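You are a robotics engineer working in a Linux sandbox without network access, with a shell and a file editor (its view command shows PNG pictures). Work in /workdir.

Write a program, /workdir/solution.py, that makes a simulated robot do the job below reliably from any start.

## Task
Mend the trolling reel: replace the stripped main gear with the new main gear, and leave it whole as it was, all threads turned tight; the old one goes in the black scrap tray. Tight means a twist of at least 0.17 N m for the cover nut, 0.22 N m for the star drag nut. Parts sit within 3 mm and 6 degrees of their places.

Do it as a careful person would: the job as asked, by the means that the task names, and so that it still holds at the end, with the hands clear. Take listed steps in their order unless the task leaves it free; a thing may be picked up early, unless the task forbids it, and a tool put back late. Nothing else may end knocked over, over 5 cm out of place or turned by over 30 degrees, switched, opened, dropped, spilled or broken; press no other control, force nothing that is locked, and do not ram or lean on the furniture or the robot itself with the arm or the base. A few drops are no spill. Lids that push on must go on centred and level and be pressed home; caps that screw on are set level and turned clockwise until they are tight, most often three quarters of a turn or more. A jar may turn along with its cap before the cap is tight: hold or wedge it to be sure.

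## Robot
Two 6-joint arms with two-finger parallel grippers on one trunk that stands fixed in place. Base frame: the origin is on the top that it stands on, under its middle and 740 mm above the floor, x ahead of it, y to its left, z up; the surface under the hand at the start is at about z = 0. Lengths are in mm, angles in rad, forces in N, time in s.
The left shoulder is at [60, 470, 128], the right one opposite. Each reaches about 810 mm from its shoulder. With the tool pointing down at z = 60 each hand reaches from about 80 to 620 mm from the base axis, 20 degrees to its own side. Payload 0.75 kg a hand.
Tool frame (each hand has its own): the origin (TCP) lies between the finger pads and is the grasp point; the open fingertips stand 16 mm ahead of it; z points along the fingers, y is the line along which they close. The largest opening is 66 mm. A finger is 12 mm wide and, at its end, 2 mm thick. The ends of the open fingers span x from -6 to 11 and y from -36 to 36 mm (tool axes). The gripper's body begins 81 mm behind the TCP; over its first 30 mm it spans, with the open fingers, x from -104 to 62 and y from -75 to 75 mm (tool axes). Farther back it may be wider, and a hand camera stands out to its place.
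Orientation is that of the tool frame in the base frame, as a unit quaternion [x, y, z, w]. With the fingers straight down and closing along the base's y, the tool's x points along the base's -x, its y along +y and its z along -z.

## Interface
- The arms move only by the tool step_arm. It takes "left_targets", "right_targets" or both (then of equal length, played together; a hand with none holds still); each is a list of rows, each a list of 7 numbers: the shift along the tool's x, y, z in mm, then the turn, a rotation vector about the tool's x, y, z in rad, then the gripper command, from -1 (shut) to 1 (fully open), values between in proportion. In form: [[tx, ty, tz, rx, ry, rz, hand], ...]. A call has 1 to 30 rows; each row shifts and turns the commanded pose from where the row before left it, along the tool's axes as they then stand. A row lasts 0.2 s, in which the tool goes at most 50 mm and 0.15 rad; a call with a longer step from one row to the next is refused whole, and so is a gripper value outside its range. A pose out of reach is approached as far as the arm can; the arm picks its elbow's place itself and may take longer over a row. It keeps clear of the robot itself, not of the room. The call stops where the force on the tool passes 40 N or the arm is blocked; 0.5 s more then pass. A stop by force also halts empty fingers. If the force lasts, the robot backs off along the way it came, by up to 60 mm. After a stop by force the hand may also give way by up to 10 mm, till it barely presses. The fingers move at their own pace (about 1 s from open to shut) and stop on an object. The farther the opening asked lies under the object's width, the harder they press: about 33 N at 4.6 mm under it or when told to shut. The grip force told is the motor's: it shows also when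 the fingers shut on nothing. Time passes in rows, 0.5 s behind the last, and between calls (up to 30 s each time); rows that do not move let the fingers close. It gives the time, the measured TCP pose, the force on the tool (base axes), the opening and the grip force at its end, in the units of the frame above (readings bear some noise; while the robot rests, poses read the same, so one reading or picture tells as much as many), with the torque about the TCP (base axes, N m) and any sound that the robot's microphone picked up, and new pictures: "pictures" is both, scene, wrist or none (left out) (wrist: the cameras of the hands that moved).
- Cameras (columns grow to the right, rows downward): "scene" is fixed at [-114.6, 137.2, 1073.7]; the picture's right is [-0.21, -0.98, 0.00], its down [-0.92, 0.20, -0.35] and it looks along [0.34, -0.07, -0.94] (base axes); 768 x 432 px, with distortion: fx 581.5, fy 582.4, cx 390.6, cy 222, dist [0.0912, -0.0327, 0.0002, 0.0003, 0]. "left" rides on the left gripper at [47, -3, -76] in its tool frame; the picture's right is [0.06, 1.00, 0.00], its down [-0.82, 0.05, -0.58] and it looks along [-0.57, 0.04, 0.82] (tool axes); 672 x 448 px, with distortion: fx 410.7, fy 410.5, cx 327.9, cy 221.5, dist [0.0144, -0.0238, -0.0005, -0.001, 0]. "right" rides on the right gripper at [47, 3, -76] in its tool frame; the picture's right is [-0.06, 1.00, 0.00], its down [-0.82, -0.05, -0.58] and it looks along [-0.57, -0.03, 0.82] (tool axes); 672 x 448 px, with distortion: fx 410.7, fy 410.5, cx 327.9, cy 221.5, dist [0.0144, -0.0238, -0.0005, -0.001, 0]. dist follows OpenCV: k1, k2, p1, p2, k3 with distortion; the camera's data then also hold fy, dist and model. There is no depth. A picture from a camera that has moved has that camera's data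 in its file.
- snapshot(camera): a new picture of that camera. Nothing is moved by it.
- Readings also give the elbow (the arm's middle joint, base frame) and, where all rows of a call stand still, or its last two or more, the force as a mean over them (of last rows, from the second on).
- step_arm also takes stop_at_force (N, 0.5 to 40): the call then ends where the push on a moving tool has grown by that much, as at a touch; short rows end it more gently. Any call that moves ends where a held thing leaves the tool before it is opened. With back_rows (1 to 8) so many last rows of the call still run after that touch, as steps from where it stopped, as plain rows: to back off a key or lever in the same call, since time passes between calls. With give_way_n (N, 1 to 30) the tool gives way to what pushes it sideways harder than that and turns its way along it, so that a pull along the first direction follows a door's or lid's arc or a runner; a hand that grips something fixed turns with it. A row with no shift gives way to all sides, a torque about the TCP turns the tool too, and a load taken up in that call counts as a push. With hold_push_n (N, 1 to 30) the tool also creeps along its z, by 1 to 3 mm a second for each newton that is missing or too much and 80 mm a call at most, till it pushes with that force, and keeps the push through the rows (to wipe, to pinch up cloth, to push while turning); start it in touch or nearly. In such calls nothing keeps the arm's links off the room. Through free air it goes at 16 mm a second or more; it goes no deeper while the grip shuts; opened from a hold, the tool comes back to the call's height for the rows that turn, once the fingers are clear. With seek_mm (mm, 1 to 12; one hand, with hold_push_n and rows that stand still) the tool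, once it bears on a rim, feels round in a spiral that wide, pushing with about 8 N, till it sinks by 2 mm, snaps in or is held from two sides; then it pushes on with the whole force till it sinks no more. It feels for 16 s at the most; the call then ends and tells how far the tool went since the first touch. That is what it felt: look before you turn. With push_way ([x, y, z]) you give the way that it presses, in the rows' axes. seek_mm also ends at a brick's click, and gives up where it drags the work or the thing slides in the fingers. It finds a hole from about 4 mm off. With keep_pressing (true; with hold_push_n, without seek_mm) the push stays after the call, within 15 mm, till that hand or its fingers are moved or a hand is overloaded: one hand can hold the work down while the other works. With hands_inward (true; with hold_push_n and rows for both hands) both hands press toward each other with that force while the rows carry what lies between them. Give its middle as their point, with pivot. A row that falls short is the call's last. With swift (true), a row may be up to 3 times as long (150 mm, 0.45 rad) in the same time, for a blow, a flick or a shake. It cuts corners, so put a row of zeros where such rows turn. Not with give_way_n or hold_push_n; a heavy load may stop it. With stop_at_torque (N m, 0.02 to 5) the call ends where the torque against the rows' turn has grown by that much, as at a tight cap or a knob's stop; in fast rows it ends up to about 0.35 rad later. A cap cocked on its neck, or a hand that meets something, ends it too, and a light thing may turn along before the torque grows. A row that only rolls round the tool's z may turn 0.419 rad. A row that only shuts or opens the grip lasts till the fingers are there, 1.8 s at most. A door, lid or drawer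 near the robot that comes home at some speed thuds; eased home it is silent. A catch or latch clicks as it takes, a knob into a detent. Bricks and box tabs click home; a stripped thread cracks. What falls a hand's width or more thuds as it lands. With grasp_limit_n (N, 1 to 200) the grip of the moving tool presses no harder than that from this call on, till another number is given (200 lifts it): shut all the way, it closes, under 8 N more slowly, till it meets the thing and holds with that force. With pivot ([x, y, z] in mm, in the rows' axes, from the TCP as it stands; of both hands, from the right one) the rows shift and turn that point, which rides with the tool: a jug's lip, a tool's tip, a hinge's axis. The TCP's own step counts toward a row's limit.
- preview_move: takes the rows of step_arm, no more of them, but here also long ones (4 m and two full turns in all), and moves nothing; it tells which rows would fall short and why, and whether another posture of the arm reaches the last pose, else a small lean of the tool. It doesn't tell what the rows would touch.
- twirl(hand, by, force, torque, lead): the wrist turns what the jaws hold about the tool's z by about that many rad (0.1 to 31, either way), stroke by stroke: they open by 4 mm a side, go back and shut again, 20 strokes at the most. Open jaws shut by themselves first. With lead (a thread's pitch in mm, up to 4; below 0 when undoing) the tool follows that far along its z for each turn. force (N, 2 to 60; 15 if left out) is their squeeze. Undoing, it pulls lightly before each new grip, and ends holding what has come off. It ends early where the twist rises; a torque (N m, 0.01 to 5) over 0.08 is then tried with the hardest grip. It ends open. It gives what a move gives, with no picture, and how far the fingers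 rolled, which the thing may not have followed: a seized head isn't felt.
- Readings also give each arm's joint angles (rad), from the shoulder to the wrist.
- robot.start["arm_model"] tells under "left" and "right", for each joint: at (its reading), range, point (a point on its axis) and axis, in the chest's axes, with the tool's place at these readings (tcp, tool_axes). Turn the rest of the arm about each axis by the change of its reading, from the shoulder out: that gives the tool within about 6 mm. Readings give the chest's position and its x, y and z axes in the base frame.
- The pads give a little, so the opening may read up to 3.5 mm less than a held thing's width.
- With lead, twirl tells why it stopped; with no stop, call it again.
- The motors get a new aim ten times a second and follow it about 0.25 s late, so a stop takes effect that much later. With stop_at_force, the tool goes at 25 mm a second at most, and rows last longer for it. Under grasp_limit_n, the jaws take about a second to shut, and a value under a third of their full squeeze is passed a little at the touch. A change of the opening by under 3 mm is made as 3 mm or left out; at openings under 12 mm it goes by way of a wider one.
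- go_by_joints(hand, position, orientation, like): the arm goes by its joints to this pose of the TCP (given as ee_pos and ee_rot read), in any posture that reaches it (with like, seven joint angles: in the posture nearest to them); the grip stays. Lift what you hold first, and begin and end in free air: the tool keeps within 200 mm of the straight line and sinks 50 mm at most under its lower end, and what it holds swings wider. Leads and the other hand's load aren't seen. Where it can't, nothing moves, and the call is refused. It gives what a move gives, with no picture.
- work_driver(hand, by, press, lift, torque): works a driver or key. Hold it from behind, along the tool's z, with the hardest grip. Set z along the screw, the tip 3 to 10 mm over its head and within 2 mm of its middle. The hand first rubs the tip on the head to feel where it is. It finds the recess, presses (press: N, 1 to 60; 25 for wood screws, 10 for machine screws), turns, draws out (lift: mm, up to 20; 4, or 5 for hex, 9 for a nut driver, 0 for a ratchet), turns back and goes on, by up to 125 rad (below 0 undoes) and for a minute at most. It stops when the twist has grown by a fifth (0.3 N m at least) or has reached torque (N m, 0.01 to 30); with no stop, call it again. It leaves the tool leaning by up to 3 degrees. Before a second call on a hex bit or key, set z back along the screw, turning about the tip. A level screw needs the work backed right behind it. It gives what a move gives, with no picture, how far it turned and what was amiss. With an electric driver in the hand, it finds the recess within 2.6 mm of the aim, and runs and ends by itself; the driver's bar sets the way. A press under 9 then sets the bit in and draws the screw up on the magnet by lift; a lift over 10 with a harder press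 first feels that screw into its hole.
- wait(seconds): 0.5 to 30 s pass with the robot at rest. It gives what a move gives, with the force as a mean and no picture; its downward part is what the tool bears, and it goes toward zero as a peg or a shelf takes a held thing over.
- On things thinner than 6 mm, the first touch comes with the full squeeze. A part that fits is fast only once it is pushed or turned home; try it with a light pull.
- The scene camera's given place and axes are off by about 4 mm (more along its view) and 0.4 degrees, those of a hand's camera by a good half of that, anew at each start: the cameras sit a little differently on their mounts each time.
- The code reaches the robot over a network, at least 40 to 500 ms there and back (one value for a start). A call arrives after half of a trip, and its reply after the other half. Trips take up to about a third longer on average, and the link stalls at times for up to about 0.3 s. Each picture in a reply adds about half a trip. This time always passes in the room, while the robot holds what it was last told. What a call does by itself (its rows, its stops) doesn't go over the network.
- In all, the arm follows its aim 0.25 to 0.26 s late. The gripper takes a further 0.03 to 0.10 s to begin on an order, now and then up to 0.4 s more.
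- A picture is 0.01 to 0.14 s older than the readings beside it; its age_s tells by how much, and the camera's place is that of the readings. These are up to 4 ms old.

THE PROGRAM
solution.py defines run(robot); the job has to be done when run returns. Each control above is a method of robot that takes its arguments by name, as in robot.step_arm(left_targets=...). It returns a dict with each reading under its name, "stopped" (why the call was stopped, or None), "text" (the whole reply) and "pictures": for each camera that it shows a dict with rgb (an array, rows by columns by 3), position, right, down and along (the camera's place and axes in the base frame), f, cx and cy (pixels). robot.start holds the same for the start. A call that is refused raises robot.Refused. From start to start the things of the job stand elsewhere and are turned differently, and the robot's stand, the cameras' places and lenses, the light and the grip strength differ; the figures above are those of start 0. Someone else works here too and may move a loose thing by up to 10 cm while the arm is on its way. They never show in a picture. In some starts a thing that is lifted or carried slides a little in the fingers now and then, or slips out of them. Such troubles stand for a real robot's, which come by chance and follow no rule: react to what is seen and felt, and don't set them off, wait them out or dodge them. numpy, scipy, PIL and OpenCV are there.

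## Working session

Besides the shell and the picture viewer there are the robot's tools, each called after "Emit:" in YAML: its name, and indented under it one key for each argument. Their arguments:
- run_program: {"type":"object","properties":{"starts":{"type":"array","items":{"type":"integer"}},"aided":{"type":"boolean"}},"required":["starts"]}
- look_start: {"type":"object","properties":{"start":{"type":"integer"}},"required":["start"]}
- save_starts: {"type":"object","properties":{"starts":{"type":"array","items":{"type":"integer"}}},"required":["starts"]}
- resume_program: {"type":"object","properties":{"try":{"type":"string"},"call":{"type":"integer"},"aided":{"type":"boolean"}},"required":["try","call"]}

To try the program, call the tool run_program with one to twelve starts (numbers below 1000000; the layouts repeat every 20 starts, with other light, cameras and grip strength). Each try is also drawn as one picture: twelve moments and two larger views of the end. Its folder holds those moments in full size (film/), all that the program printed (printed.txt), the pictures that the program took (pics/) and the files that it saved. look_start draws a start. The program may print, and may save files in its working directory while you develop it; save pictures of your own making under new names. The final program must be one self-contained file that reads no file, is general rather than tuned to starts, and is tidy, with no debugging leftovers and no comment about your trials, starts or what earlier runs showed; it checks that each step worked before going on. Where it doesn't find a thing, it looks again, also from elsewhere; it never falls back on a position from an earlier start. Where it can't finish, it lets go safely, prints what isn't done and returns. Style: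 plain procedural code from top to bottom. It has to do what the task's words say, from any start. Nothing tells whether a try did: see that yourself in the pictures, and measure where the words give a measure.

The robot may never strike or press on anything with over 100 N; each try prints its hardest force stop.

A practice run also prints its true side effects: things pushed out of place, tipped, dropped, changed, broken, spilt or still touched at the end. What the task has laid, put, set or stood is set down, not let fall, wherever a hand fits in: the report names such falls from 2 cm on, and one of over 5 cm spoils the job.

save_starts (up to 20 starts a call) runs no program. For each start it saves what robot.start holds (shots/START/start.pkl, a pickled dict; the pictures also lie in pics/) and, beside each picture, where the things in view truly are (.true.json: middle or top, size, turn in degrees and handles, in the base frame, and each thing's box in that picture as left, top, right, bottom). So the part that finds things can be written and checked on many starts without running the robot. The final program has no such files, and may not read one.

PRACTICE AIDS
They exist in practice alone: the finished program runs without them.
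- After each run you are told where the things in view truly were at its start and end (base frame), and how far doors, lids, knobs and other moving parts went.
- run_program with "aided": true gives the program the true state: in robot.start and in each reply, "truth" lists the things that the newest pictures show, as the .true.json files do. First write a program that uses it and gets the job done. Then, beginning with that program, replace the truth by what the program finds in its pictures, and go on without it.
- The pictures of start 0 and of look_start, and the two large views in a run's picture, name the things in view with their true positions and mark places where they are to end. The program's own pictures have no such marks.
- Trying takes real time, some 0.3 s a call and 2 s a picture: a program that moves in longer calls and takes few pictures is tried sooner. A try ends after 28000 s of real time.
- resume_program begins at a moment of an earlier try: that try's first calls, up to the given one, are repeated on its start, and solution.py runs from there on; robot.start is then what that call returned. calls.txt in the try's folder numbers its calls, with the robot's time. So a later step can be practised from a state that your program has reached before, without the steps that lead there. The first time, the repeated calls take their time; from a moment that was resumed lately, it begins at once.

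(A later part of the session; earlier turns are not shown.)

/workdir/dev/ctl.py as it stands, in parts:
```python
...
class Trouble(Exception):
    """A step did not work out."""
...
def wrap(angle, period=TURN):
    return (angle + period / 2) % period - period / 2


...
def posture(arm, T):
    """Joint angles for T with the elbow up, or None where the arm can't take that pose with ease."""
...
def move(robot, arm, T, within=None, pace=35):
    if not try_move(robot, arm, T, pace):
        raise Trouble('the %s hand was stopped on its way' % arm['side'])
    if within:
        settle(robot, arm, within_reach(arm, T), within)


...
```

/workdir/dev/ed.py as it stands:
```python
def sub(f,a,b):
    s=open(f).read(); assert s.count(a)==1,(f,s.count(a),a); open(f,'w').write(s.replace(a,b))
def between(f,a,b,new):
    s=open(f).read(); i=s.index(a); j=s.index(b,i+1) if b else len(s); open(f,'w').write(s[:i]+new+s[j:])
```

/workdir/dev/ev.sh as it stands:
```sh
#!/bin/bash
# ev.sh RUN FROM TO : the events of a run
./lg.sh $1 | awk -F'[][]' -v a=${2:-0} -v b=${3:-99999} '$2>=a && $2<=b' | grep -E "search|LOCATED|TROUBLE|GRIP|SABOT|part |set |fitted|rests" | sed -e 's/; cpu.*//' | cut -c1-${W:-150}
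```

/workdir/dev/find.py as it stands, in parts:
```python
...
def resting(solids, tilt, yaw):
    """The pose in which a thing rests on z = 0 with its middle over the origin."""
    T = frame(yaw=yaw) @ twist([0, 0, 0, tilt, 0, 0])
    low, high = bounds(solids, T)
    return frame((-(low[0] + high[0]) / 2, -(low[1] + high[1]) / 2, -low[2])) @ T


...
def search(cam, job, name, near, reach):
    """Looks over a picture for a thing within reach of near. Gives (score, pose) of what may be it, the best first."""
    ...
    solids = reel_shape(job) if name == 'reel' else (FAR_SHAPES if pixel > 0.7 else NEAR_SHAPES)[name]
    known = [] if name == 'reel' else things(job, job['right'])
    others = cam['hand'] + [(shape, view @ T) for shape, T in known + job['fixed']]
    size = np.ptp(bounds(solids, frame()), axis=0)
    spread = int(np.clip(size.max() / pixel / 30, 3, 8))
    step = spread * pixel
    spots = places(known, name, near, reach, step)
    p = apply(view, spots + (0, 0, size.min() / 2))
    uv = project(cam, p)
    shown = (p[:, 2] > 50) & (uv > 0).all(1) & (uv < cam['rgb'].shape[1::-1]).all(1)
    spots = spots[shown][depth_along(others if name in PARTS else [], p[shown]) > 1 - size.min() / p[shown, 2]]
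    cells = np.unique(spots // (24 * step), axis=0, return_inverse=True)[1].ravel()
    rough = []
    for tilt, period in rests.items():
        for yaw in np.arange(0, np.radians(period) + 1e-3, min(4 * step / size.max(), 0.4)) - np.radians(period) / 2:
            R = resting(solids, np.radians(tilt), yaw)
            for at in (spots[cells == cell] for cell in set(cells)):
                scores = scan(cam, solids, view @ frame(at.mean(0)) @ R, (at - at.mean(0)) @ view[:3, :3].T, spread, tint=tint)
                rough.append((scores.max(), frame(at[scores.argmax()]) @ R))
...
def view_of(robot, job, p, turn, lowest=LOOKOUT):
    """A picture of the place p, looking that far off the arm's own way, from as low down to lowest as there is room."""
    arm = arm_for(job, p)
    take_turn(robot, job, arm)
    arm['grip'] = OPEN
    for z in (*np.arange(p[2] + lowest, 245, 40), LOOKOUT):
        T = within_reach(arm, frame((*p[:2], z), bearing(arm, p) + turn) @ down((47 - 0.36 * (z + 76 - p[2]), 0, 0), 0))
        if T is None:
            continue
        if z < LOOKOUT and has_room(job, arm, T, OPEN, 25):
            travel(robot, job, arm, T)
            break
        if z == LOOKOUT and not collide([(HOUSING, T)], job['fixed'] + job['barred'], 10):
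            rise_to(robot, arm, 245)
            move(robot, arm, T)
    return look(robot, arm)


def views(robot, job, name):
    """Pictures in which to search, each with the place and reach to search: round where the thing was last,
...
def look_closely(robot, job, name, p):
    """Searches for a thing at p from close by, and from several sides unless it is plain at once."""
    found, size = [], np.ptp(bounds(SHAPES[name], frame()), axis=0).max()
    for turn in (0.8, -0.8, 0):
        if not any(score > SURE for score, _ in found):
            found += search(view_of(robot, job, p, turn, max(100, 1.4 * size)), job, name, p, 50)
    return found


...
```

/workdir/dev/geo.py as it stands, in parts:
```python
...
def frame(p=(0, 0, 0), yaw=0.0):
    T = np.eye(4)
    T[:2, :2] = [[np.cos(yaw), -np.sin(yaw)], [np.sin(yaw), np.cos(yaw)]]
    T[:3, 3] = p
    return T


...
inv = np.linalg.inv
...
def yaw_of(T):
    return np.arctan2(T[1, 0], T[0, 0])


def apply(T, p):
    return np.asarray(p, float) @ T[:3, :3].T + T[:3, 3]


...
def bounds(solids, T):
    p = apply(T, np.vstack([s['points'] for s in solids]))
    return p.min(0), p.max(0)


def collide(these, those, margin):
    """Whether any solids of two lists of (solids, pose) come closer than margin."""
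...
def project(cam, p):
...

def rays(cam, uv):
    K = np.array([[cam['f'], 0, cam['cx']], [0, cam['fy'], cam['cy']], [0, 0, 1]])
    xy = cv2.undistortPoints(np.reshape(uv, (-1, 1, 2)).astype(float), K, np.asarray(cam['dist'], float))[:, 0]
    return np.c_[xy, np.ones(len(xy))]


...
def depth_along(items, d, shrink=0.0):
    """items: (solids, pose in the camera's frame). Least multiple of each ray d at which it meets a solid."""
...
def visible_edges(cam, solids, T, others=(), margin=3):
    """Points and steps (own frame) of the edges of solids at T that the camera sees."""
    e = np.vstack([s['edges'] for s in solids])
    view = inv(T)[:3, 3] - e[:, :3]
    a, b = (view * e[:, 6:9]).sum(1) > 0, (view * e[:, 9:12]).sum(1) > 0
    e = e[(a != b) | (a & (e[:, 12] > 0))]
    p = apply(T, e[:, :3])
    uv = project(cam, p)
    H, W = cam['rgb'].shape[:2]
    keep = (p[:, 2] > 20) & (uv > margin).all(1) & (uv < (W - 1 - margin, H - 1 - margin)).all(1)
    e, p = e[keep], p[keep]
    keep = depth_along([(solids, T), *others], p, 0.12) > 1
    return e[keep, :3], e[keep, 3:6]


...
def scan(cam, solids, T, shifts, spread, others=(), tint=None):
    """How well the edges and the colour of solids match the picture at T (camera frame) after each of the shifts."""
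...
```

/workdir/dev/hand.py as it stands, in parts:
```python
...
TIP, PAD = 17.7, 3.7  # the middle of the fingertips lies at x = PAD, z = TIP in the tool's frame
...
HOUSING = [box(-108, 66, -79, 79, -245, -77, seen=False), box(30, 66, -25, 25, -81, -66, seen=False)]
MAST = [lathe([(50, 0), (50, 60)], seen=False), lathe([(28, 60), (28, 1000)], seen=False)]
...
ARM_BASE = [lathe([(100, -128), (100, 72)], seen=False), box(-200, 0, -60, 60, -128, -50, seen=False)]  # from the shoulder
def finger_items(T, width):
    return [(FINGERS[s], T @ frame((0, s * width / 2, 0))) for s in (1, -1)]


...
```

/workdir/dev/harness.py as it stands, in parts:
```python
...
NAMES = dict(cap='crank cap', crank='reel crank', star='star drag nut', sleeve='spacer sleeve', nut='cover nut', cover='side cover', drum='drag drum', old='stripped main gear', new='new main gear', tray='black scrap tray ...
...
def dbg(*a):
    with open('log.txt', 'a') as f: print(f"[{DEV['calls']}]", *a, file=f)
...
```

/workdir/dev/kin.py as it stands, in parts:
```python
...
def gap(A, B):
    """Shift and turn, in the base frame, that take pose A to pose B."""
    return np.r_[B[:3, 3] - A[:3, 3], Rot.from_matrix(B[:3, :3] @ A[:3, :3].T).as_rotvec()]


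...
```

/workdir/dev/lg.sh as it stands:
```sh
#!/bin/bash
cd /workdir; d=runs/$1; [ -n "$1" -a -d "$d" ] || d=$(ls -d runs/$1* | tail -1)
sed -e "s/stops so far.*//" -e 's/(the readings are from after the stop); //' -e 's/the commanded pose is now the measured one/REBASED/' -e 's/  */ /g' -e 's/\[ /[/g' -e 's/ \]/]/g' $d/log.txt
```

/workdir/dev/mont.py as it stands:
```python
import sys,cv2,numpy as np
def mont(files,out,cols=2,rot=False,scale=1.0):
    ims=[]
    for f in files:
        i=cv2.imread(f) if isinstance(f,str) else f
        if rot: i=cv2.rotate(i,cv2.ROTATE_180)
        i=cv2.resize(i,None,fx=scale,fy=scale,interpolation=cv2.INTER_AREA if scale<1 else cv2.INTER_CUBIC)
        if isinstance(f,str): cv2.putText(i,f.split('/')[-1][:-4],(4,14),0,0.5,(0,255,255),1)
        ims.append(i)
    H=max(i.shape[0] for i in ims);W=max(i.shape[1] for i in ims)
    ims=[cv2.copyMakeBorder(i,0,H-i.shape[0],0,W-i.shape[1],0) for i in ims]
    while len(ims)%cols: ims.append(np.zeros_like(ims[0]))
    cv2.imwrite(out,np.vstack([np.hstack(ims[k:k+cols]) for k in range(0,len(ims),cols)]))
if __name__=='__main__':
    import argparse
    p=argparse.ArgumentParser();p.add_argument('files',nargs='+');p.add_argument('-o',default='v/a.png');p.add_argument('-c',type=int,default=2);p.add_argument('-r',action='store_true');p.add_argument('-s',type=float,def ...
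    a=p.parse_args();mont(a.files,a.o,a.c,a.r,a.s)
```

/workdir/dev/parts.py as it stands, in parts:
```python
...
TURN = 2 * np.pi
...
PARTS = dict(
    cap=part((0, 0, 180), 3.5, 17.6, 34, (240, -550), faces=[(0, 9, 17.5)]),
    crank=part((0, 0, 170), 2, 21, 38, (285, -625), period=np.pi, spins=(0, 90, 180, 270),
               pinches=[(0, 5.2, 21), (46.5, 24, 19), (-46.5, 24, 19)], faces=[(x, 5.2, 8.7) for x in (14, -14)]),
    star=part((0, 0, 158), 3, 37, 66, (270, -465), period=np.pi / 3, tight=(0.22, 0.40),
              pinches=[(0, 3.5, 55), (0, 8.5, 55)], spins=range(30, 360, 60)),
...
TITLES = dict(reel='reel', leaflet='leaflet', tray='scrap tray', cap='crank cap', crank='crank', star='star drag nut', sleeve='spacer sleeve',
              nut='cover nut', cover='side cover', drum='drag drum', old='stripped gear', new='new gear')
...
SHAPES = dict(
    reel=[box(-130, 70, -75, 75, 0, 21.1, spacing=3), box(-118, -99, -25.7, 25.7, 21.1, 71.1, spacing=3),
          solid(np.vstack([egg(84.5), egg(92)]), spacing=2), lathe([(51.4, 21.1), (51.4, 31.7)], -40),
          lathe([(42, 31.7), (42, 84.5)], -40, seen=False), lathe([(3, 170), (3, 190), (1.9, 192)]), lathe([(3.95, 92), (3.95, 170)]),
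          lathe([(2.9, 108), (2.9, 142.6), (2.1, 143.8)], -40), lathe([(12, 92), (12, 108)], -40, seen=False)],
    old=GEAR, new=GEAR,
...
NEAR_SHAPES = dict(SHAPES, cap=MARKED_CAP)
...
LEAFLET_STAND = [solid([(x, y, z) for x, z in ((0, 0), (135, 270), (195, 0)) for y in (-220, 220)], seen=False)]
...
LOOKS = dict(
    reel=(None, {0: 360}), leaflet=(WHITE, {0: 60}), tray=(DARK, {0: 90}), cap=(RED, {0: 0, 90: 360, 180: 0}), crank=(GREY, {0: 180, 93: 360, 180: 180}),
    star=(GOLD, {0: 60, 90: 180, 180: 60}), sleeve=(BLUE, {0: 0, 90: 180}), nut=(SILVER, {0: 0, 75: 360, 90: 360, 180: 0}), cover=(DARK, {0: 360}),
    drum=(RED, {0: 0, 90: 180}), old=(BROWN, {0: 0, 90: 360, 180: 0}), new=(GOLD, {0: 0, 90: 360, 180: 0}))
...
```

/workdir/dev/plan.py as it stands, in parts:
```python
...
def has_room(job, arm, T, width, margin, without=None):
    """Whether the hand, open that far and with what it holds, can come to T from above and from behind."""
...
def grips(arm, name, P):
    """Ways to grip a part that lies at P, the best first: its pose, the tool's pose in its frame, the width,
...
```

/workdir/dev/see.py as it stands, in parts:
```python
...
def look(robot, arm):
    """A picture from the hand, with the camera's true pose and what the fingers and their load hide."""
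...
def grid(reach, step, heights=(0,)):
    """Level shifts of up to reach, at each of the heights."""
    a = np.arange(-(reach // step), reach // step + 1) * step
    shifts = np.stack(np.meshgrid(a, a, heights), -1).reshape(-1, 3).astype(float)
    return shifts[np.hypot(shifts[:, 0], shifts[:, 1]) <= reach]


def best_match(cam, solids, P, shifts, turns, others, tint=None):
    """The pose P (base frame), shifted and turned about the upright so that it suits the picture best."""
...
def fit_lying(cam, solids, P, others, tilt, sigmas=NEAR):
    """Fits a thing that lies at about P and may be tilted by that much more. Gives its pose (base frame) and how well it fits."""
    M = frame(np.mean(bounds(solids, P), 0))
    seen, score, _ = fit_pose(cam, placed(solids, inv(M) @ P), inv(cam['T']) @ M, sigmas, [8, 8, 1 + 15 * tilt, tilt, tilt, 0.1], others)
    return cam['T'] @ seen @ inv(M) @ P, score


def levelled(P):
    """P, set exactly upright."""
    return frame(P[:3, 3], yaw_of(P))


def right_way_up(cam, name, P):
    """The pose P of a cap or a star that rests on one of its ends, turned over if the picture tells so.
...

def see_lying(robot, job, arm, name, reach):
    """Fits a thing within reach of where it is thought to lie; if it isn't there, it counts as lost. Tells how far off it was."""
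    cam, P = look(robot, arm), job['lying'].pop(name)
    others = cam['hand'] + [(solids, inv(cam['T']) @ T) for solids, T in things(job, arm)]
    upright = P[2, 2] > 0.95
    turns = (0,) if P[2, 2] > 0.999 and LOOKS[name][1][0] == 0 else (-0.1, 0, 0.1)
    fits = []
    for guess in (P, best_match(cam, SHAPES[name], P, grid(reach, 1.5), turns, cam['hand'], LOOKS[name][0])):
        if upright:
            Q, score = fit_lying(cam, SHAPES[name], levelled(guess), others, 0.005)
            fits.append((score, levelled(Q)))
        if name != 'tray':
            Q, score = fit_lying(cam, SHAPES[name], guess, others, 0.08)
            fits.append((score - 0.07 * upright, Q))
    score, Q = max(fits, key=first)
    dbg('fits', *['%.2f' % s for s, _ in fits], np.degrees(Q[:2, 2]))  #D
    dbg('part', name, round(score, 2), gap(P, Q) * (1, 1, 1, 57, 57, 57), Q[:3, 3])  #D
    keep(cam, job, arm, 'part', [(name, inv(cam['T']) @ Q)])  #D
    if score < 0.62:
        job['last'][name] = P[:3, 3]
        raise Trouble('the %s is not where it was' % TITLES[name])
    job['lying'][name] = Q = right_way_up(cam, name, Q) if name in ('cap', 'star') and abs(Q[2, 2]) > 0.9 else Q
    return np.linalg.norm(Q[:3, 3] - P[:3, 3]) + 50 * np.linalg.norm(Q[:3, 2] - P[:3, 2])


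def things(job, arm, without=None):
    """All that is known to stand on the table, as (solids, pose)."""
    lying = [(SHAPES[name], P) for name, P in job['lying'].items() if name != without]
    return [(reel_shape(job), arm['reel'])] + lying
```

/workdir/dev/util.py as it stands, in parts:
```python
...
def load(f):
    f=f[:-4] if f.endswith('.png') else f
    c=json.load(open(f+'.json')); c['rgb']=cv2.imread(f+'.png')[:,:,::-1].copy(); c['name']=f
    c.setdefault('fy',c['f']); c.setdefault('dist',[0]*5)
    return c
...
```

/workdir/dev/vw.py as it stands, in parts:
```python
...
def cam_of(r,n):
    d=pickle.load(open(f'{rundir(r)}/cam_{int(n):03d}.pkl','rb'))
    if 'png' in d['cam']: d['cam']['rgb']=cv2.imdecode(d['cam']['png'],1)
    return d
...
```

```bash
cd /workdir/dev; cat > s1.py <<'E'
# re-run saved searches offline: s1.py RUN:CALL ...
from vw import *
import find, time
find.dbg=lambda *a:None; find.keep=lambda *a,**k:None; find.time=time
from find import *
N=dict(cap='crank cap', crank='reel crank', star='star drag nut', sleeve='spacer sleeve', nut='cover nut', cover='side cover', drum='drag drum', old='stripped main gear', new='new main gear', tray='black scrap tray')
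def setup(r,n):
    d=cam_of(r,n); c=d['cam']; name=d['tag'].split()[-1]
    c['hand']=finger_items(inv(d['mount']),d['width']) if c['hand_n'] else []
    on={k:v for k,v in d['on'].items() if k!='reel'}
    fixed=[(MAST,frame()),(ARM_BASE,frame((60,470,128))),(ARM_BASE,frame((60,-470,128)))]
    if d.get('leaflet') is not None: fixed.append((LEAFLET_STAND,d['leaflet']))
    job=dict(on=on,lying=d['lying'],right=dict(reel=d['reel']),fixed=fixed)
    return d,c,name,job
def mid(name,P): return np.mean(bounds(SHAPES[name],P),0)
if __name__=='__main__':
  for a in sys.argv[1:]:
    r,n=a.split(':'); d,c,name,job=setup(r,n); t=d['truths'][N[name]]
    f=search(c,job,name,d['near'],d['reach'])
    print(a,name,t['centre'],t['yaw'],t['tilt'],'near',d['near'].round(),d['reach'],*['%.2f %s %d;'%(s,mid(name,P).round(),np.degrees(np.arccos(min(1,P[2,2])))) for s,P in f[:3]])
    view=inv(c['T']); solids=NEAR_SHAPES[name]; others=c['hand']+[(s,view@T) for s,T in things(job,job['right'])+job['fixed']]
    best=None
    for yaw in np.arange(0,TURN,0.05):
        R=resting(solids,np.radians(t['tilt']),yaw); R=frame(np.array(t['centre'])-mid(name,R))@R
        sh=grid(12,1.5); sc=scan(c,solids,view@R,sh@view[:3,:3].T,3,others)
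        if best is None or sc.max()>best[0]: best=(sc.max(),frame(sh[sc.argmax()])@R)
    P,fit=fit_lying(c,solids,best[1],others,0.06)
    z=np.zeros((1,3))
    print('   truth: rough %.2f fit %.2f scan %.2f with tint %.2f'%(best[0],fit,scan(c,solids,view@P,z,2,others)[0],scan(c,solids,view@P,z,2,others,LOOKS[name][0])[0]),mid(name,P).round(),'collide',collide([(solids,P)],things(job,job['right'])[1:],-6),collide([(solids,P)],job['fixed'],-6))
E
export OMP_NUM_THREADS=1; python3 s1.py 035_start126:112 035_start126:162 035_start126:159 035_start126:189 035_start126:155 035_start125:112; ./lg.sh 035_start126 | awk -F'[][]' '$2>=14 && $2<=36' | cut -c1-200
```

```text
035_start126:112 crank [261.0, -150.0, 18.0] -160.0 180 near [178. -46.   0.] 260 0.14 [ 158. -188.   13.] 92; 0.13 [ 24. -67.  17.] 174; 0.12 [ 263. -147.   21.] 177;
   truth: rough 0.61 fit 0.78 scan 0.62 with tint 0.62 [ 265. -154.   18.] collide True False
035_start126:162 crank [261.0, -150.0, 18.0] -160.0 180 near [ 230. -280.    0.] 260 0.14 [ 269. -137.   18.] 6; 0.07 [ 252. -146.   19.] 5;
   truth: rough 0.56 fit 0.65 scan 0.44 with tint 0.44 [ 260. -154.   18.] collide True False
035_start126:159 crank [261.0, -150.0, 18.0] -160.0 180 near [ 263. -147.   21.] 50 0.06 [ 304. -132.   10.] 103; 0.03 [ 258. -146.   16.] 169; 0.01 [ 288. -109.   17.] 176;
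   truth: rough 0.65 fit 0.82 scan 0.64 with tint 0.64 [ 264. -151.   17.] collide True False
035_start126:189 crank [261.0, -150.0, 18.0] -160.0 180 near [ 230. -280.    0.] 260 0.14 [ 245. -160.   18.] 178; 0.14 [ 172. -316.   17.] 173; 0.10 [ 180. -177.   19.] 5;
   truth: rough 0.50 fit 0.71 scan 0.43 with tint 0.43 [ 260. -154.   17.] collide True False
035_start126:155 crank [261.0, -150.0, 18.0] -160.0 180 near [ 263. -147.   21.] 50 0.03 [ 278. -172.   17.] 179; 0.03 [ 283. -100.   12.] 93;
   truth: rough 0.68 fit 0.83 scan 0.66 with tint 0.66 [ 265. -153.   17.] collide True False
035_start125:112 crank [204.0, -212.0, 22.0] 150.0 180 near [ 161. -124.    0.] 260 0.38 [ 201. -218.   20.] 178; 0.29 [ 196. -212.   42.] 177; 0.16 [ 183. -186.   12.] 91;
   truth: rough 0.66 fit 0.81 scan 0.63 with tint 0.63 [ 201. -217.   22.] collide False False
[15] search leaflet 0.56 [361. -87. -0.] 0; 0.55 [358. -86. 0.] 0; 0.55 [359. -86. -0.] 0; cpu 44
[15] LEAFLET [456.75 -94.49 -0.42] -4.659136131158445 ([447.0, -93.0, 133.0], -95.0, 0)
[15] == checkpoint find_leaflet leaflet call 15 cpu 44
[16] search tray 0.23 [142. 278. -0.] 0; 0.22 [177. -231. -0.] 0; 0.22 [171. -234. -0.] 0; cpu 46
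[19] slack [-38.13 -6.42]
[20] see None 0 0.52 [-8.61 -1.34 0.94 -1.5 0.06 -0.45]
[20] see None 24 0.77 [-8.99 -2.52 -4.16 -0.06 1.63 -1.04]
[20] surprise 0.9
[22] see None 0 0.8 [0.16 0.74 0.09 0.08 -0.04 0.16]
[22] surprise 0.3
[24] see None 0 0.79 [-0.95 -0.14 -0.13 -0.03 -0.04 0.23]
[24] surprise 0.5
[26] see None 0 0.75 [1.2 -0.51 0.57 0.19 -0.02 -0.18]
[26] surprise 1.6
[26] errors [-0.19 0.19 -0.79 0.84 -0.74 -0.43] [0.11 -0.16 -0.13] [167.36 -9.5 0.44]
[27] search tray 0.02 [136. 257. 0.] 0; 0.02 [141. 259. 0.] 0; 0.02 [122. 248. 0.] 0; cpu 48
[29] search tray 0.10 [152. 281. -8.] 0; 0.10 [152. 281. -8.] 0; 0.09 [150. 289. -3.] 0; cpu 48
[31] search tray 0.08 [148. 284. -8.] 0; 0.07 [151. 290. 0.] 0; 0.02 [149. 224. -0.] 0; cpu 49
[35] search tray 0.39 [168. -234. -2.] 0; 0.38 [168. -234. -2.] 0; 0.37 [168. -235. -1.] 0; cpu 50
[35] LOCATED tray [168.13 -233.95 -2.19] [-0. -0. 1.] truth ([167.0, -231.0, 15.0], -93.0, 0)
[35] == checkpoint locate tray call 35 cpu 50
```

```bash
cd /workdir/dev; cat real.py; python3 real.py; grep -l "slipped" ../runs/*/printed.txt | wc -l
```

```text
import glob,re
for f in sorted(glob.glob('/workdir/runs/*/log.txt')):
    t=open(f).read().split('\n'); sab=None
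    for i,l in enumerate(t):
        m=re.match(r'\[(\d+)\] SABOTAGE',l)
        if m: sab=m[1]
        m=re.match(r'\[(\d+)\] TROUBLE (.*slipped.*)',l)
        if m and m[1]!=sab: print(f.split('/')[-2],m[1],m[2][:90])
029_start0 1204 the crank has slipped from the fingers [ 286.83 -629.05   41.05]
029_start3 61 the crank has slipped from the fingers [167.17 -35.87 232.1 ]
029_start3 548 the cover nut has slipped from the fingers [164.27  50.07 206.83]
032_start7 76 the crank has slipped from the fingers [ 357.6  -418.56  149.46]
033_start114 544 the new gear has slipped from the fingers [ 299.67 -470.42  297.54]
22
```

```bash
cd /workdir/dev; W=140 ./ev.sh 035_start125 413 999 | head -60;  python3 vw.py 035_start123:86 035_start123:83 035_start125:426 -c 3 -s 0.8; ls ../runs/035_start125/cam_4[2-4]*
```

```text
[413] SABOTAGE star [197.6, -237.8, 219.0]
[413] TROUBLE the star drag nut has slipped from the fingers [199.5 -244.37 219.11]
[426] search star 0.14 [236. -250. 27.] 99; 0.11 [223. -248. 25.] 80; 0.07 [233. -245. 26.] 89
[428] search star 0.08 [237. -245. 27.] 100; 0.08 [227. -248. 25.] 92; 0.07 [234. -250. 27.] 97
[430] search star 0.07 [233. -241. 29.] 101; 0.05 [221. -244. 26.] 90; 0.05 [228. -245. 27.] 95
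[432] search star 0.10 [237. -249. 28.] 99; 0.10 [224. -247. 26.] 81; 0.05 [226. -245. 26.] 90
[435] search star 0.04 [229. -231. 27.] 93; 0.03 [242. -237. 26.] 87; 0.00 [213. -91. 45.] 91
[437] search star 0.14 [232. -240. 27.] 94; 0.10 [233. -244. 28.] 103; 0.07 [222. -241. 27.] 89
[440] search star 0.01 [242. -236. 26.] 86; 0.01 [227. -244. 26.] 95; 0.00 [243. -234. 25.] 82
[443] search star 0.13 [212. 239. 24.] 87; 0.12 [214. 243. 24.] 88; 0.10 [220. 240. 24.] 91
[456] search star 0.06 [222. 236. 7.] 3; 0.05 [221. 237. 20.] 178; 0.05 [221. 237. 8.] 0
[458] search star 0.04 [232. 246. 23.] 82; 0.04 [225. 239. 2.] 3; 0.03 [246. 252. 25.] 86
[460] search star 0.04 [220. 242. 23.] 86; 0.04 [222. 236. 19.] 177; 0.04 [222. 237. 20.] 178
[464] search star 0.07 [216. 217. 24.] 91; 0.07 [222. 213. 24.] 92; 0.07 [222. 218. 24.] 91
[466] search star 0.14 [223. -250. 25.] 81; 0.14 [236. -248. 27.] 98; 0.11 [234. -248. 26.] 91
[469] search star 0.06 [218. 243. 25.] 95; 0.06 [206. 244. 24.] 83; 0.06 [208. 246. 24.] 81
[472] search star 0.00 [169. -718. 0.] 0; 0.00 [183. -668. 0.] 0; 0.00 [205. -603. 0.] 0
[475] search star 0.00 [288. 284. 23.] 83; 0.00 [282. 265. -0.] 1; 0.00 [292. 261. 25.] 96
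[478] search star 0.06 [217. -51. 44.] 79; 0.05 [204. -69. 46.] 104; 0.05 [193. -89. 46.] 95
[480] search star 0.07 [241. -252. 25.] 81; 0.05 [229. -250. 27.] 98; 0.04 [203. -75. 45.] 93
[483] search star 0.08 [220. 232. 25.] 98; 0.07 [207. 234. 23.] 83; 0.06 [217. 233. 25.] 93
[486] search star 0.08 [226. -262. 27.] 93; 0.06 [230. -261. 26.] 91; 0.04 [224. -265. 27.] 92
[489] search star 0.00 [136. 605. -0.] 0; 0.00 [104. 666. -0.] 0; 0.00 [134. 668. -0.] 0
[492] search star 0.03 [235. 223. 25.] 93; 0.02 [221. 208. 25.] 100; 0.02 [216. 201. 25.] 96
[494] search star cpu 252
[497] search star 0.06 [211. -23. 44.] 82; 0.03 [205. -15. 44.] 87; 0.02 [225. 249. 25.] 97
[500] search star 0.00 [134. -719. 0.] 0; 0.00 [85. -667. 0.] 0; 0.00 [132. -604. 0.] 0
[503] search star 0.01 [212. 255. -0.] 0; 0.01 [223. 251. 25.] 89; 0.01 [224. 276. 24.] 88
[503] TROUBLE the star drag nut is nowhere to be seen [298.59 -468.66 299.11]
[514] TROUBLE gone [146.88 -117.75 251.29]
[525] TROUBLE gone [147.26 -117.99 251.81]
[536] TROUBLE gone [147.07 -117.69 252.69]
../runs/035_start125/cam_424.pkl
../runs/035_start125/cam_426.pkl
../runs/035_start125/cam_428.pkl
../runs/035_start125/cam_430.pkl
../runs/035_start125/cam_432.pkl
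../runs/035_start125/cam_435.pkl
../runs/035_start125/cam_437.pkl
../runs/035_start125/cam_440.pkl
../runs/035_start125/cam_443.pkl
../runs/035_start125/cam_447.pkl
../runs/035_start125/cam_449.pkl
```

```bash
cd /workdir/dev; python3 vw.py 035_start123:86 035_start123:83 035_start125:426 035_start125:428 035_start125:430 035_start125:432 -c 3 -s 0.8; export OMP_NUM_THREADS=1; python3 s1.py 035_start125:426 035_start125:428 035_start125:430 035_start125:432
```

```text
035_start125:426 star [235.0, -244.0, 10.0] 83.0 0 near [ 199. -244.    0.] 260 0.14 [ 229. -249.   26.] 99; 0.11 [ 229. -249.   26.] 80; 0.07 [ 229. -250.   26.] 89;
   truth: rough 0.61 fit 0.77 scan 0.58 with tint 0.41 [ 232. -247.    9.] collide True False
035_start125:428 star [235.0, -244.0, 10.0] 83.0 0 near [ 229. -249.   26.] 50 0.08 [ 233. -250.   26.] 100; 0.08 [ 233. -249.   25.] 92; 0.07 [ 228. -253.   26.] 97;
   truth: rough 0.67 fit 0.82 scan 0.66 with tint 0.55 [ 232. -245.    7.] collide True False
035_start125:430 star [235.0, -244.0, 10.0] 83.0 0 near [ 229. -249.   26.] 50 0.07 [ 229. -246.   27.] 101; 0.05 [ 228. -245.   26.] 90; 0.05 [ 225. -251.   26.] 95;
   truth: rough 0.67 fit 0.83 scan 0.66 with tint 0.58 [ 232. -246.    8.] collide True False
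035_start125:432 star [235.0, -244.0, 10.0] 83.0 0 near [ 229. -249.   26.] 50 0.10 [ 230. -248.   27.] 99; 0.10 [ 230. -248.   27.] 81; 0.05 [ 227. -251.   25.] 90;
   truth: rough 0.69 fit 0.84 scan 0.70 with tint 0.61 [ 232. -246.    8.] collide True False
```

View /workdir/v/a.png

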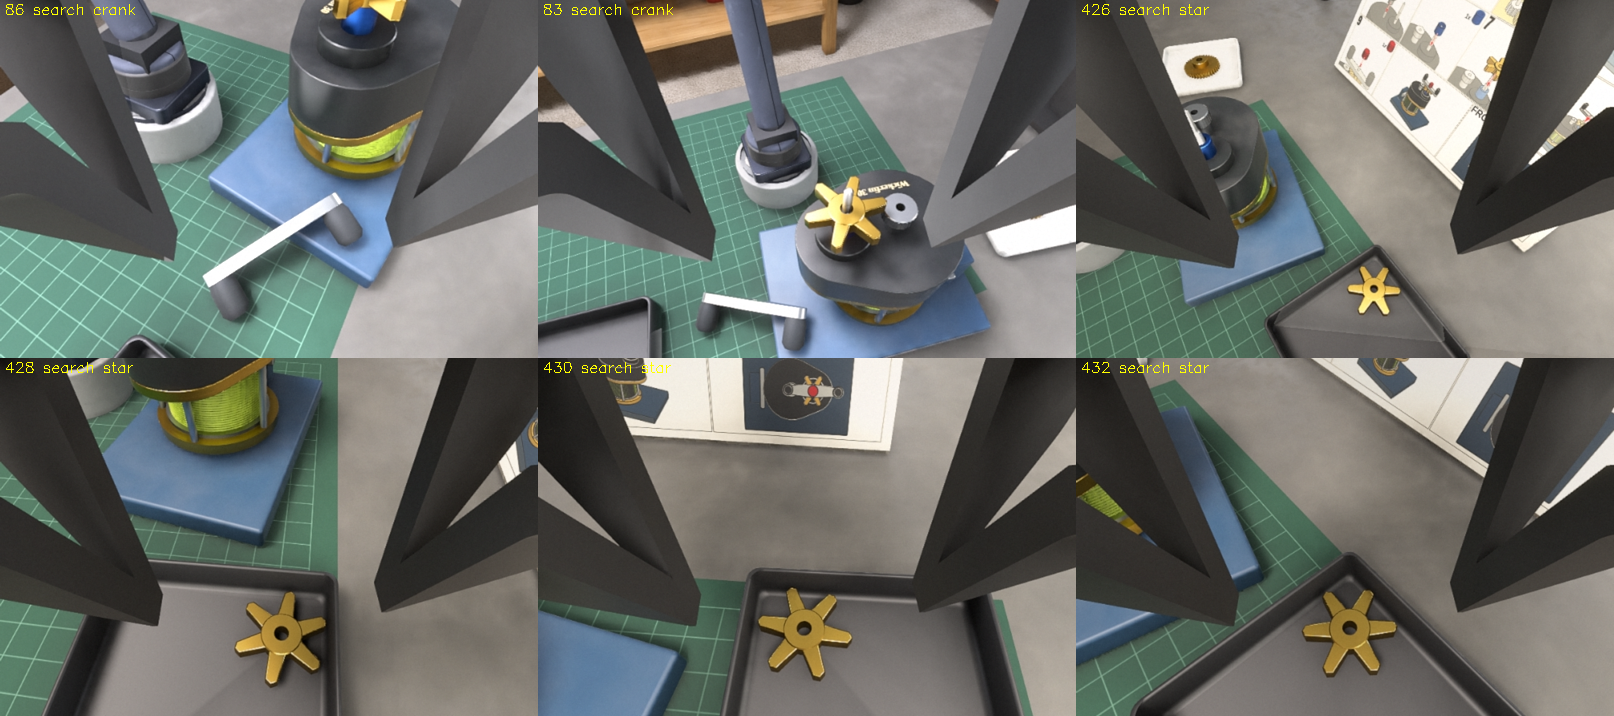

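```bash
cd /workdir/dev; ls ../runs/035_start123/ck_*; cat > g1.py <<'E'
from vw import *
import ctl; ctl.dbg=lambda *a:None
from plan import *
import collections
job,_,tr=pickle.load(open(sys.argv[1],'rb'))
d=cam_of(sys.argv[2],sys.argv[3]); name,T=d['cam']['show'][0]; P=d['cam']['T']@T
job['on']={k:v for k,v in d['on'].items() if k!='reel'}; job['lying']=dict(d['lying'],**{name:P})
print(P.round(2), bounds(SHAPES[name],P))
arm=job['right']; part=PARTS[name]; floor=bounds(SHAPES[name],P)[0][2]; C=collections.Counter()
for Pp,G,width,straight in grips(arm,name,P):
    opening=width+5; T=Pp@G
    hand=finger_items(T,opening)+[(HOUSING,T)]
    spot=tuple(apply(G,(PAD,0,TIP-4.5)).round().tolist())
    why='floor' if min(bounds(s,Q)[0][2] for s,Q in hand)<=floor+0.5 else 'self' if collide(hand,[(SHAPES[name],Pp)],0.5) else 'fingers' if collide(hand[:2],things(job,arm,name),-1) else 'housing' if collide(hand[2:],things(job,arm,name),-1) else 'fixed' if collide(hand,job['fixed'],-1) else 'posture' if posture(arm,T) is None else 'room' if not has_room(job,arm,T,opening,-1,name) else 'OK'
    C[spot,tuple(T[:3,1].round(1).tolist()),why]+=1
for k,v in sorted(C.items()): print(k,v)
E
python3 g1.py ../runs/035_start123/ck_0048.pkl 035_start123 86
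```

```text
../runs/035_start123/ck_0013.pkl
../runs/035_start123/ck_0015.pkl
../runs/035_start123/ck_0018.pkl
../runs/035_start123/ck_0048.pkl
../runs/035_start123/ck_0142.pkl
../runs/035_start123/ck_0386.pkl
[[  0.47   0.25   0.85 145.27]
 [  0.88  -0.12  -0.45 -69.66]
 [ -0.01   0.96  -0.28  18.04]
 [  0.     0.     0.     1.  ]] (array([ 119.82, -134.1 ,   -0.83]), array([201.18, -21.09,  28.56]))
((-46.0, 0.0, 24.0), (-0.5, -0.9, 0.0), 'fingers') 11
((-46.0, 0.0, 24.0), (-0.5, -0.9, 0.0), 'self') 10
((-46.0, 0.0, 24.0), (0.5, 0.9, -0.0), 'fingers') 8
((-46.0, 0.0, 24.0), (0.5, 0.9, -0.0), 'self') 13
((-14.0, 0.0, 5.0), (-0.8, 0.5, 0.3), 'housing') 16
((-14.0, 0.0, 5.0), (-0.8, 0.5, 0.3), 'posture') 4
((-14.0, 0.0, 5.0), (-0.8, 0.5, 0.3), 'self') 3
((-14.0, 0.0, 5.0), (0.8, -0.5, -0.3), 'fingers') 7
((-14.0, 0.0, 5.0), (0.8, -0.5, -0.3), 'housing') 10
((-14.0, 0.0, 5.0), (0.8, -0.5, -0.3), 'posture') 5
((0.0, 0.0, 5.0), (-0.5, -0.9, 0.0), 'self') 21
((-0.0, 0.0, 5.0), (0.5, 0.9, -0.0), 'self') 21
((14.0, 0.0, 5.0), (-0.8, 0.5, 0.3), 'fingers') 23
((14.0, 0.0, 5.0), (0.8, -0.5, -0.3), 'fingers') 20
((14.0, 0.0, 5.0), (0.8, -0.5, -0.3), 'self') 2
((46.0, 0.0, 24.0), (-0.5, -0.9, 0.0), 'fingers') 11
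((46.0, 0.0, 24.0), (-0.5, -0.9, 0.0), 'self') 10
((46.0, 0.0, 24.0), (0.5, 0.9, -0.0), 'fingers') 8
((46.0, 0.0, 24.0), (0.5, 0.9, -0.0), 'self') 13
```

```bash
cd /workdir/dev; python3 - <<'E'
import pickle,glob
for d in sorted(glob.glob('/workdir/runs/035*')):
    f=sorted(glob.glob(d+'/ck_*'))[-1]; job,_,t=pickle.load(open(f,'rb'))
    print(d[-8:],[(n,t[n]['centre'],t[n]['tilt']) for n in ('reel crank','star drag nut')])
E
for s in 121 122 124 126; do echo "== $s"; ./lg.sh 035_start$s | grep -E "SABOT|LOCATED|GRIP|chamfer" | cut -c1-130; done
```

```text
start121 [('reel crank', [284.0, -630.0, 18.0], 0), ('star drag nut', [271.0, -482.0, 6.0], 0)]
start122 [('reel crank', [284.0, -626.0, 18.0], 0), ('star drag nut', [272.0, -452.0, 6.0], 0)]
start123 [('reel crank', [166.0, -80.0, 25.0], 108), ('star drag nut', [275.0, -451.0, 6.0], 0)]
start124 [('reel crank', [291.0, -621.0, 18.0], 0), ('star drag nut', [276.0, -476.0, 6.0], 0)]
start125 [('reel crank', [293.0, -621.0, 18.0], 0), ('star drag nut', [235.0, -244.0, 10.0], 0)]
start126 [('reel crank', [263.0, -146.0, 18.0], 180), ('star drag nut', [267.0, -462.0, 6.0], 0)]
== 121
[19] LOCATED tray [220.16 -328.53 -2.98] [0. 0. 1.] truth ([221.0, -331.0, 15.0], -94.0, 0)
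[62] SABOTAGE crank [207.4, -179.7, 223.7]
[89] LOCATED crank [259.3 -185.18 9.91] [0.92 -0.4 0.] truth ([279.0, -196.0, 11.0], -113.0, 93)
[89] GRIP right crank False lean -30.0 36
[128] GRIP right crank True lean -0.0 38
[235] SABOTAGE star [248.8, -357.5, 167.5]
[251] LOCATED star [225.11 -310.22 0.54] [0. -0.03 1.] truth ([227.0, -315.0, 10.0], 172.0, 0)
[251] GRIP right star False lean -0.0 66.0
[254] chamfer 0.01 1.0
[256] chamfer 0.01 1.0
[280] chamfer 0.0 1.0
[280] GRIP right star True lean -0.0 66.0
[282] chamfer 0.0 1.0
[284] chamfer 0.0 1.0
[304] chamfer 0.0 1.0
== 122
[20] LOCATED tray [170.24 -273.81 -1.22] [-0. 0. 1.] truth ([172.0, -273.0, 15.0], -89.0, 0)
[62] SABOTAGE crank [185.0, -168.8, 224.0]
[80] LOCATED crank [204.43 -161.35 11.24] [0.06 -0.99 -0.08] truth ([206.0, -180.0, 11.0], -175.0, 93)
[80] GRIP right crank False lean -7.0 36
[111] GRIP right crank False lean -35.0 36
[116] GRIP right crank False lean -33.0 36
[147] GRIP right crank True lean -0.0 38
[249] SABOTAGE star [209.4, -230.6, 224.8]
[267] LOCATED star [195.83 -290.48 2.03] [0.02 -0. 1.] truth ([197.0, -291.0, 10.0], -165.0, 0)
[267] GRIP right star False lean 20.0 66.0
[271] chamfer 0.03 1.0
[273] chamfer 0.03 1.0
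[299] chamfer 0.0 1.0
[299] GRIP right star True lean -0.0 66.0
[303] chamfer 0.02 1.0
[305] chamfer 0.03 1.0
[324] chamfer 0.0 1.0
== 124
[19] LOCATED tray [172.81 -178.66 -1.36] [-0. 0. 1.] truth ([176.0, -176.0, 15.0], -85.0, 0)
[59] SABOTAGE crank [192.3, 4.3, 211.9]
[76] LOCATED crank [193.5 -8.37 169.04] [0.02 -0. 1.] truth ([194.0, -5.0, 187.0], -94.0, 0)
[187] SABOTAGE star [250.2, -311.0, 151.3]
[204] LOCATED star [241.29 -301.8 -0.35] [0.01 -0. 1.] truth ([244.0, -301.0, 6.0], 172.0, 180)
[204] GRIP right star True lean -0.0 66.0
[206] chamfer 0.26 1.0
[206] GRIP right star False lean -32.0 66.0
[211] chamfer 0.49 -1.0
[214] chamfer 0.54 -1.0
[246] GRIP right star False lean 49.0 66.0
[281] chamfer 0.0 1.0
[281] GRIP right star True lean -0.0 66.0
[286] chamfer 0.01 1.0
[289] chamfer 0.01 1.0
[309] chamfer 0.03 1.0
== 126
[35] LOCATED tray [168.13 -233.95 -2.19] [-0. -0. 1.] truth ([167.0, -231.0, 15.0], -93.0, 0)
[82] SABOTAGE crank [172.3, -43.5, 222.3]
[354] SABOTAGE star [195.3, -146.4, 224.6]
[376] LOCATED star [181.94 -121.61 -1.43] [-0.04 -0. 1.] truth ([178.0, -121.0, 6.0], -132.0, 0)
[376] GRIP right star True lean -0.0 66.0
[380] chamfer 0.02 1.0
[383] chamfer 0.05 1.0
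[408] chamfer 0.0 1.0
```

```bash
cd /workdir/dev; python3 - <<'E'
from ed import *
between('see.py','def see_lying(','def things(','''def refit(job, arm, cam, name, reach):
    """The best fit (score, pose) in a picture of a thing within reach of where it is thought to lie."""
    P = job['lying'][name]
    others = cam['hand'] + [(solids, inv(cam['T']) @ T) for solids, T in things(job, arm, name)]
    upright = P[2, 2] > 0.95
    turns = (0,) if P[2, 2] > 0.999 and LOOKS[name][1][0] == 0 else (-0.1, 0, 0.1)
    fits = []
    for guess in (P, best_match(cam, SHAPES[name], P, grid(reach, 1.5), turns, cam['hand'], LOOKS[name][0])):
        if upright:
            Q, score = fit_lying(cam, SHAPES[name], levelled(guess), others, 0.005)
            fits.append((score, levelled(Q)))
        if name != 'tray':
            Q, score = fit_lying(cam, SHAPES[name], guess, others, 0.08)
            fits.append((score - 0.07 * upright, Q))
    return max(fits, key=first)


def see_lying(robot, job, arm, name, reach):
    """Finds a thing within reach of where it is thought to lie; if it isn't there, it counts as lost. Tells how far off it was."""
    cam = look(robot, arm)
    score, Q = refit(job, arm, cam, name, reach)
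    P = job['lying'].pop(name)
    dbg('part', name, round(score, 2), gap(P, Q) * (1, 1, 1, 57, 57, 57), Q[:3, 3])  #D
    keep(cam, job, arm, 'part', [(name, inv(cam['T']) @ Q)])  #D
    if score < 0.62:
        job['last'][name] = P[:3, 3]
        raise Trouble('the %s is not where it was' % TITLES[name])
    job['lying'][name] = Q = right_way_up(cam, name, Q) if name in ('cap', 'star') and abs(Q[2, 2]) > 0.9 else Q
    return np.linalg.norm(Q[:3, 3] - P[:3, 3]) + 50 * np.linalg.norm(Q[:3, 2] - P[:3, 2])


def see_tray(job, arm, cam):
    """Notes the place of the scrap tray anew if a picture shows it well, since a falling part can push it."""
    if 'tray' in job['lying'] and in_view(cam, apply(inv(cam['T']), job['lying']['tray'][None, :3, 3]))[0]:
        score, P = refit(job, arm, cam, 'tray', 36)
        dbg('tray', round(score, 2), gap(job['lying']['tray'], P) * (1, 1, 1, 57, 57, 57), P[:3, 3], tr(NAMES['tray']))  #D
        if score > 0.62:
            job['lying']['tray'] = P


''')
sub('geo.py','''def rays(cam, uv):
    K = np.array([[cam['f'], 0, cam['cx']], [0, cam['fy'], cam['cy']], [0, 0, 1]])
    xy = cv2.undistortPoints(np.reshape(uv, (-1, 1, 2)).astype(float), K, np.asarray(cam['dist'], float))[:, 0]
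    return np.c_[xy, np.ones(len(xy))]
''','''def in_view(cam, p, margin=0):
    uv = project(cam, p)
    return (p[:, 2] > 20) & (uv > margin).all(1) & (uv < np.subtract(cam['rgb'].shape[1::-1], 1 + margin)).all(1)
''')
sub('geo.py','''    p = apply(T, e[:, :3])
    uv = project(cam, p)
    H, W = cam['rgb'].shape[:2]
    keep = (p[:, 2] > 20) & (uv > margin).all(1) & (uv < (W - 1 - margin, H - 1 - margin)).all(1)
    e, p = e[keep], p[keep]
    keep = depth_along([(solids, T), *others], p, 0.12) > 1
    return e[keep, :3], e[keep, 3:6]
''','''    e = e[in_view(cam, apply(T, e[:, :3]), margin)]
    e = e[depth_along([(solids, T), *others], apply(T, e[:, :3]), 0.12) > 1]
    return e[:, :3], e[:, 3:6]
''')
sub('find.py','''    uv = project(cam, p)
    shown = (p[:, 2] > 50) & (uv > 0).all(1) & (uv < cam['rgb'].shape[1::-1]).all(1)
''','''    shown = in_view(cam, p) & (p[:, 2] > 50)
''')
sub('find.py','''            move(robot, arm, T)
    return look(robot, arm)
''','''            move(robot, arm, T)
    cam = look(robot, arm)
    see_tray(job, arm, cam)
    return cam
''')
E
grep -n "rays(" *.py | head; cat > s2.py <<'E'
# tray refits in all saved hand searches
from s1 import *
import see
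out=[]
for f in sorted(sum((glob.glob(f'/workdir/runs/{p}*/log.txt') for p in sys.argv[1:]),[])):
    r=f.split('/')[-2]
    import re
    for n in re.findall(r'\[(\d+)\] search (?:crank|star|nut|cap|sleeve|cover|old|new|drum)',open(f).read())[::3]:
        d,c,name,job=setup(r,n)
        if not c['hand'] or 'tray' not in job['lying'] or not in_view(c,apply(inv(c['T']),job['lying']['tray'][None,:3,3]))[0]: continue
        s,P=refit(job,job['right'],c,'tray',36); t=d['truths']['black scrap tray']
        e=P[:2,3]-t['centre'][:2]; y=np.degrees(wrap(yaw_of(P)-np.radians(t['yaw']),np.pi/2)); e0=job['lying']['tray'][:2,3]-t['centre'][:2]
        out.append((s,np.linalg.norm(e),abs(y),np.linalg.norm(e0),P[2,3]))
o=np.array(out); o=o[np.argsort(-o[:,0])]
for k in range(0,len(o),8): print(' | '.join('%.2f %4.1f %3.1f %4.1f'%tuple(x[:4]) for x in o[k:k+8]))
E
export OMP_NUM_THREADS=1; time python3 s2.py 035 034
```

```text
0.88  6.2 1.0 11.8 | 0.88  5.6 0.3  2.2 | 0.87  2.7 1.0  7.4 | 0.87  2.7 0.3  4.6 | 0.87  4.3 0.3  5.9 | 0.87  9.5 1.7  9.9 | 0.87  3.6 0.4  2.2 | 0.87  5.7 0.6  3.8
0.87  7.3 0.1 11.8 | 0.87  5.9 0.1  5.8 | 0.86  7.9 0.2  7.4 | 0.86  8.0 1.9  9.9 | 0.86  4.2 1.8 11.8 | 0.86  8.4 0.4  7.4 | 0.86 11.3 1.9  9.9 | 0.86 19.1 1.9  6.4
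0.86 13.3 0.6  3.8 | 0.86  3.1 0.2  4.2 | 0.85  3.1 0.1  7.4 | 0.85  3.4 0.3  7.4 | 0.85  3.5 0.0  7.4 | 0.85  7.5 1.9  3.8 | 0.85  3.5 0.4  7.4 | 0.85  4.0 0.0  7.4
0.85  5.5 0.1  7.4 | 0.84  2.7 0.4  7.4 | 0.84  1.5 1.1  1.1 | 0.83  1.7 0.9  1.9 | 0.83  1.1 1.2  1.1 | 0.82  5.1 1.4  1.1 | 0.81 22.9 5.0  1.1 | 0.80  1.5 0.5  3.8
0.79  3.2 1.6  1.1 | 0.77  4.2 1.0  4.6 | 0.77  6.3 1.0  4.6 | 0.76  4.4 1.0  1.1 | 0.75  6.6 1.1  4.6 | 0.72 14.8 1.2 11.8 | 0.71  4.5 0.2  4.6 | 0.71  2.9 0.2  1.1
0.63 41.4 11.0  9.9 | 0.00  9.9 2.2  9.9
real	0m9.696s
user	0m9.209s
sys	0m0.476s
```

```bash
cd /workdir/dev; python3 - <<'E'
from ed import *
sub('find.py','''    cam = look(robot, arm)
    see_tray(job, arm, cam)
    return cam
''','''    return look(robot, arm)
''')
sub('find.py','''            found += search(view_of(robot, job, p, turn, max(100, 1.4 * size)), job, name, p, 50)
''','''            cam = view_of(robot, job, p, turn, max(100, 1.4 * size))
            see_tray(job, cam)
            found += search(cam, job, name, p, 50)
''')
sub('see.py','def see_tray(job, arm, cam):','def see_tray(job, cam):')
sub('see.py',"refit(job, arm, cam, 'tray', 36)","refit(job, job['right'], cam, 'tray', 36)")
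sub('see.py',"""        if score > 0.62:
            job['lying']['tray'] = P""","""        if score > 0.75:
            job['lying']['tray'] = P""")
E
cat > s3.py <<'E'
# benchmark of close searches: s3.py OUT RUNS...
from s1 import *
import see,re,multiprocessing as mp
see.dbg=lambda *a:None; see.tr=lambda *a:None; see.NAMES=N
def one(a):
    r,n=a; d,c,name,job=setup(r,n)
    if d['reach']!=50 or 'truths' not in d: return None
    t=d['truths'].get(N[name])
    if not t: return None
    if d.get('leaflet') is None and 'gear change leaflet' in d['truths']:
        l=d['truths']['gear change leaflet']; job['fixed'].append((LEAFLET_STAND,frame((*l['centre'][:2],0),np.radians(l['yaw'])+np.pi/2)@frame((-96.5,0,0))))
    see_tray(job,c)
    f=search(c,job,name,d['near'],d['reach'])
    there=np.linalg.norm((d['near']-t['centre'])[:2])<50
    return r,n,name,there,t,[(s,mid(name,P),np.degrees(np.arccos(min(1,P[2,2]))),P) for s,P in f[:3]]
if __name__=='__main__':
    L=[]
    for f in sorted(sum((glob.glob(f'/workdir/runs/{p}*/log.txt') for p in sys.argv[2:]),[])):
        L+=[(f.split('/')[-2],n) for n in re.findall(r'\[(\d+)\] search (?:crank|star|nut|cap|sleeve|cover|old|new|drum)',open(f).read())]
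    out=[o for o in mp.Pool(2).map(one,L,4) if o]; pickle.dump(out,open(sys.argv[1],'wb')); print(len(out))
E
cat > s4.py <<'E'
import pickle,sys,numpy as np
A=[pickle.load(open(f,'rb')) for f in sys.argv[1:]]
def desc(o):
    r,n,name,there,t,f=o
    if not f: return (0,99,99)
    s,m,tilt,_=f[0]; dt=abs(tilt-t['tilt']); dt=min(dt,abs(180-tilt-t['tilt'])) if name in('sleeve','drum','star','cap') else dt
    return s,np.linalg.norm(m-t['centre']),dt
for k,a in enumerate(A):
    D=np.array([desc(o) for o in a]); there=np.array([o[3] for o in a]); right=(D[:,1]<15)&(D[:,2]<20)
    print(sys.argv[1+k],'there',there.sum(),'right',right.sum(),'sure',(right&(D[:,0]>.35)).sum(),'likely',(right&(D[:,0]>.24)).sum(),'err',np.percentile(D[right,1],[50,90]).round(1),np.percentile(D[right,2],[50,90]).round(1),'wrong tops',np.sort(D[~right,0])[::-1][:10].round(2))
for os in zip(*A):
    D=[desc(o) for o in os]; o=os[0]
    bad=[(d[1]>9 or d[2]>8) and d[0]>.24 or o[3] and d[0]<.3 for d in D]
    if any(bad): print(o[0][:3]+o[0][9:],o[1],o[2],int(o[3]),o[4]['tilt'],*['| %.2f %3.0f %3.0f'%d for d in D])
E
export OMP_NUM_THREADS=1; time python3 s3.py /tmp/b0.pkl 030 031 032 033 034 035
```

```text
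316
real	3m53.014s
user	7m30.439s
sys	0m5.006s
```

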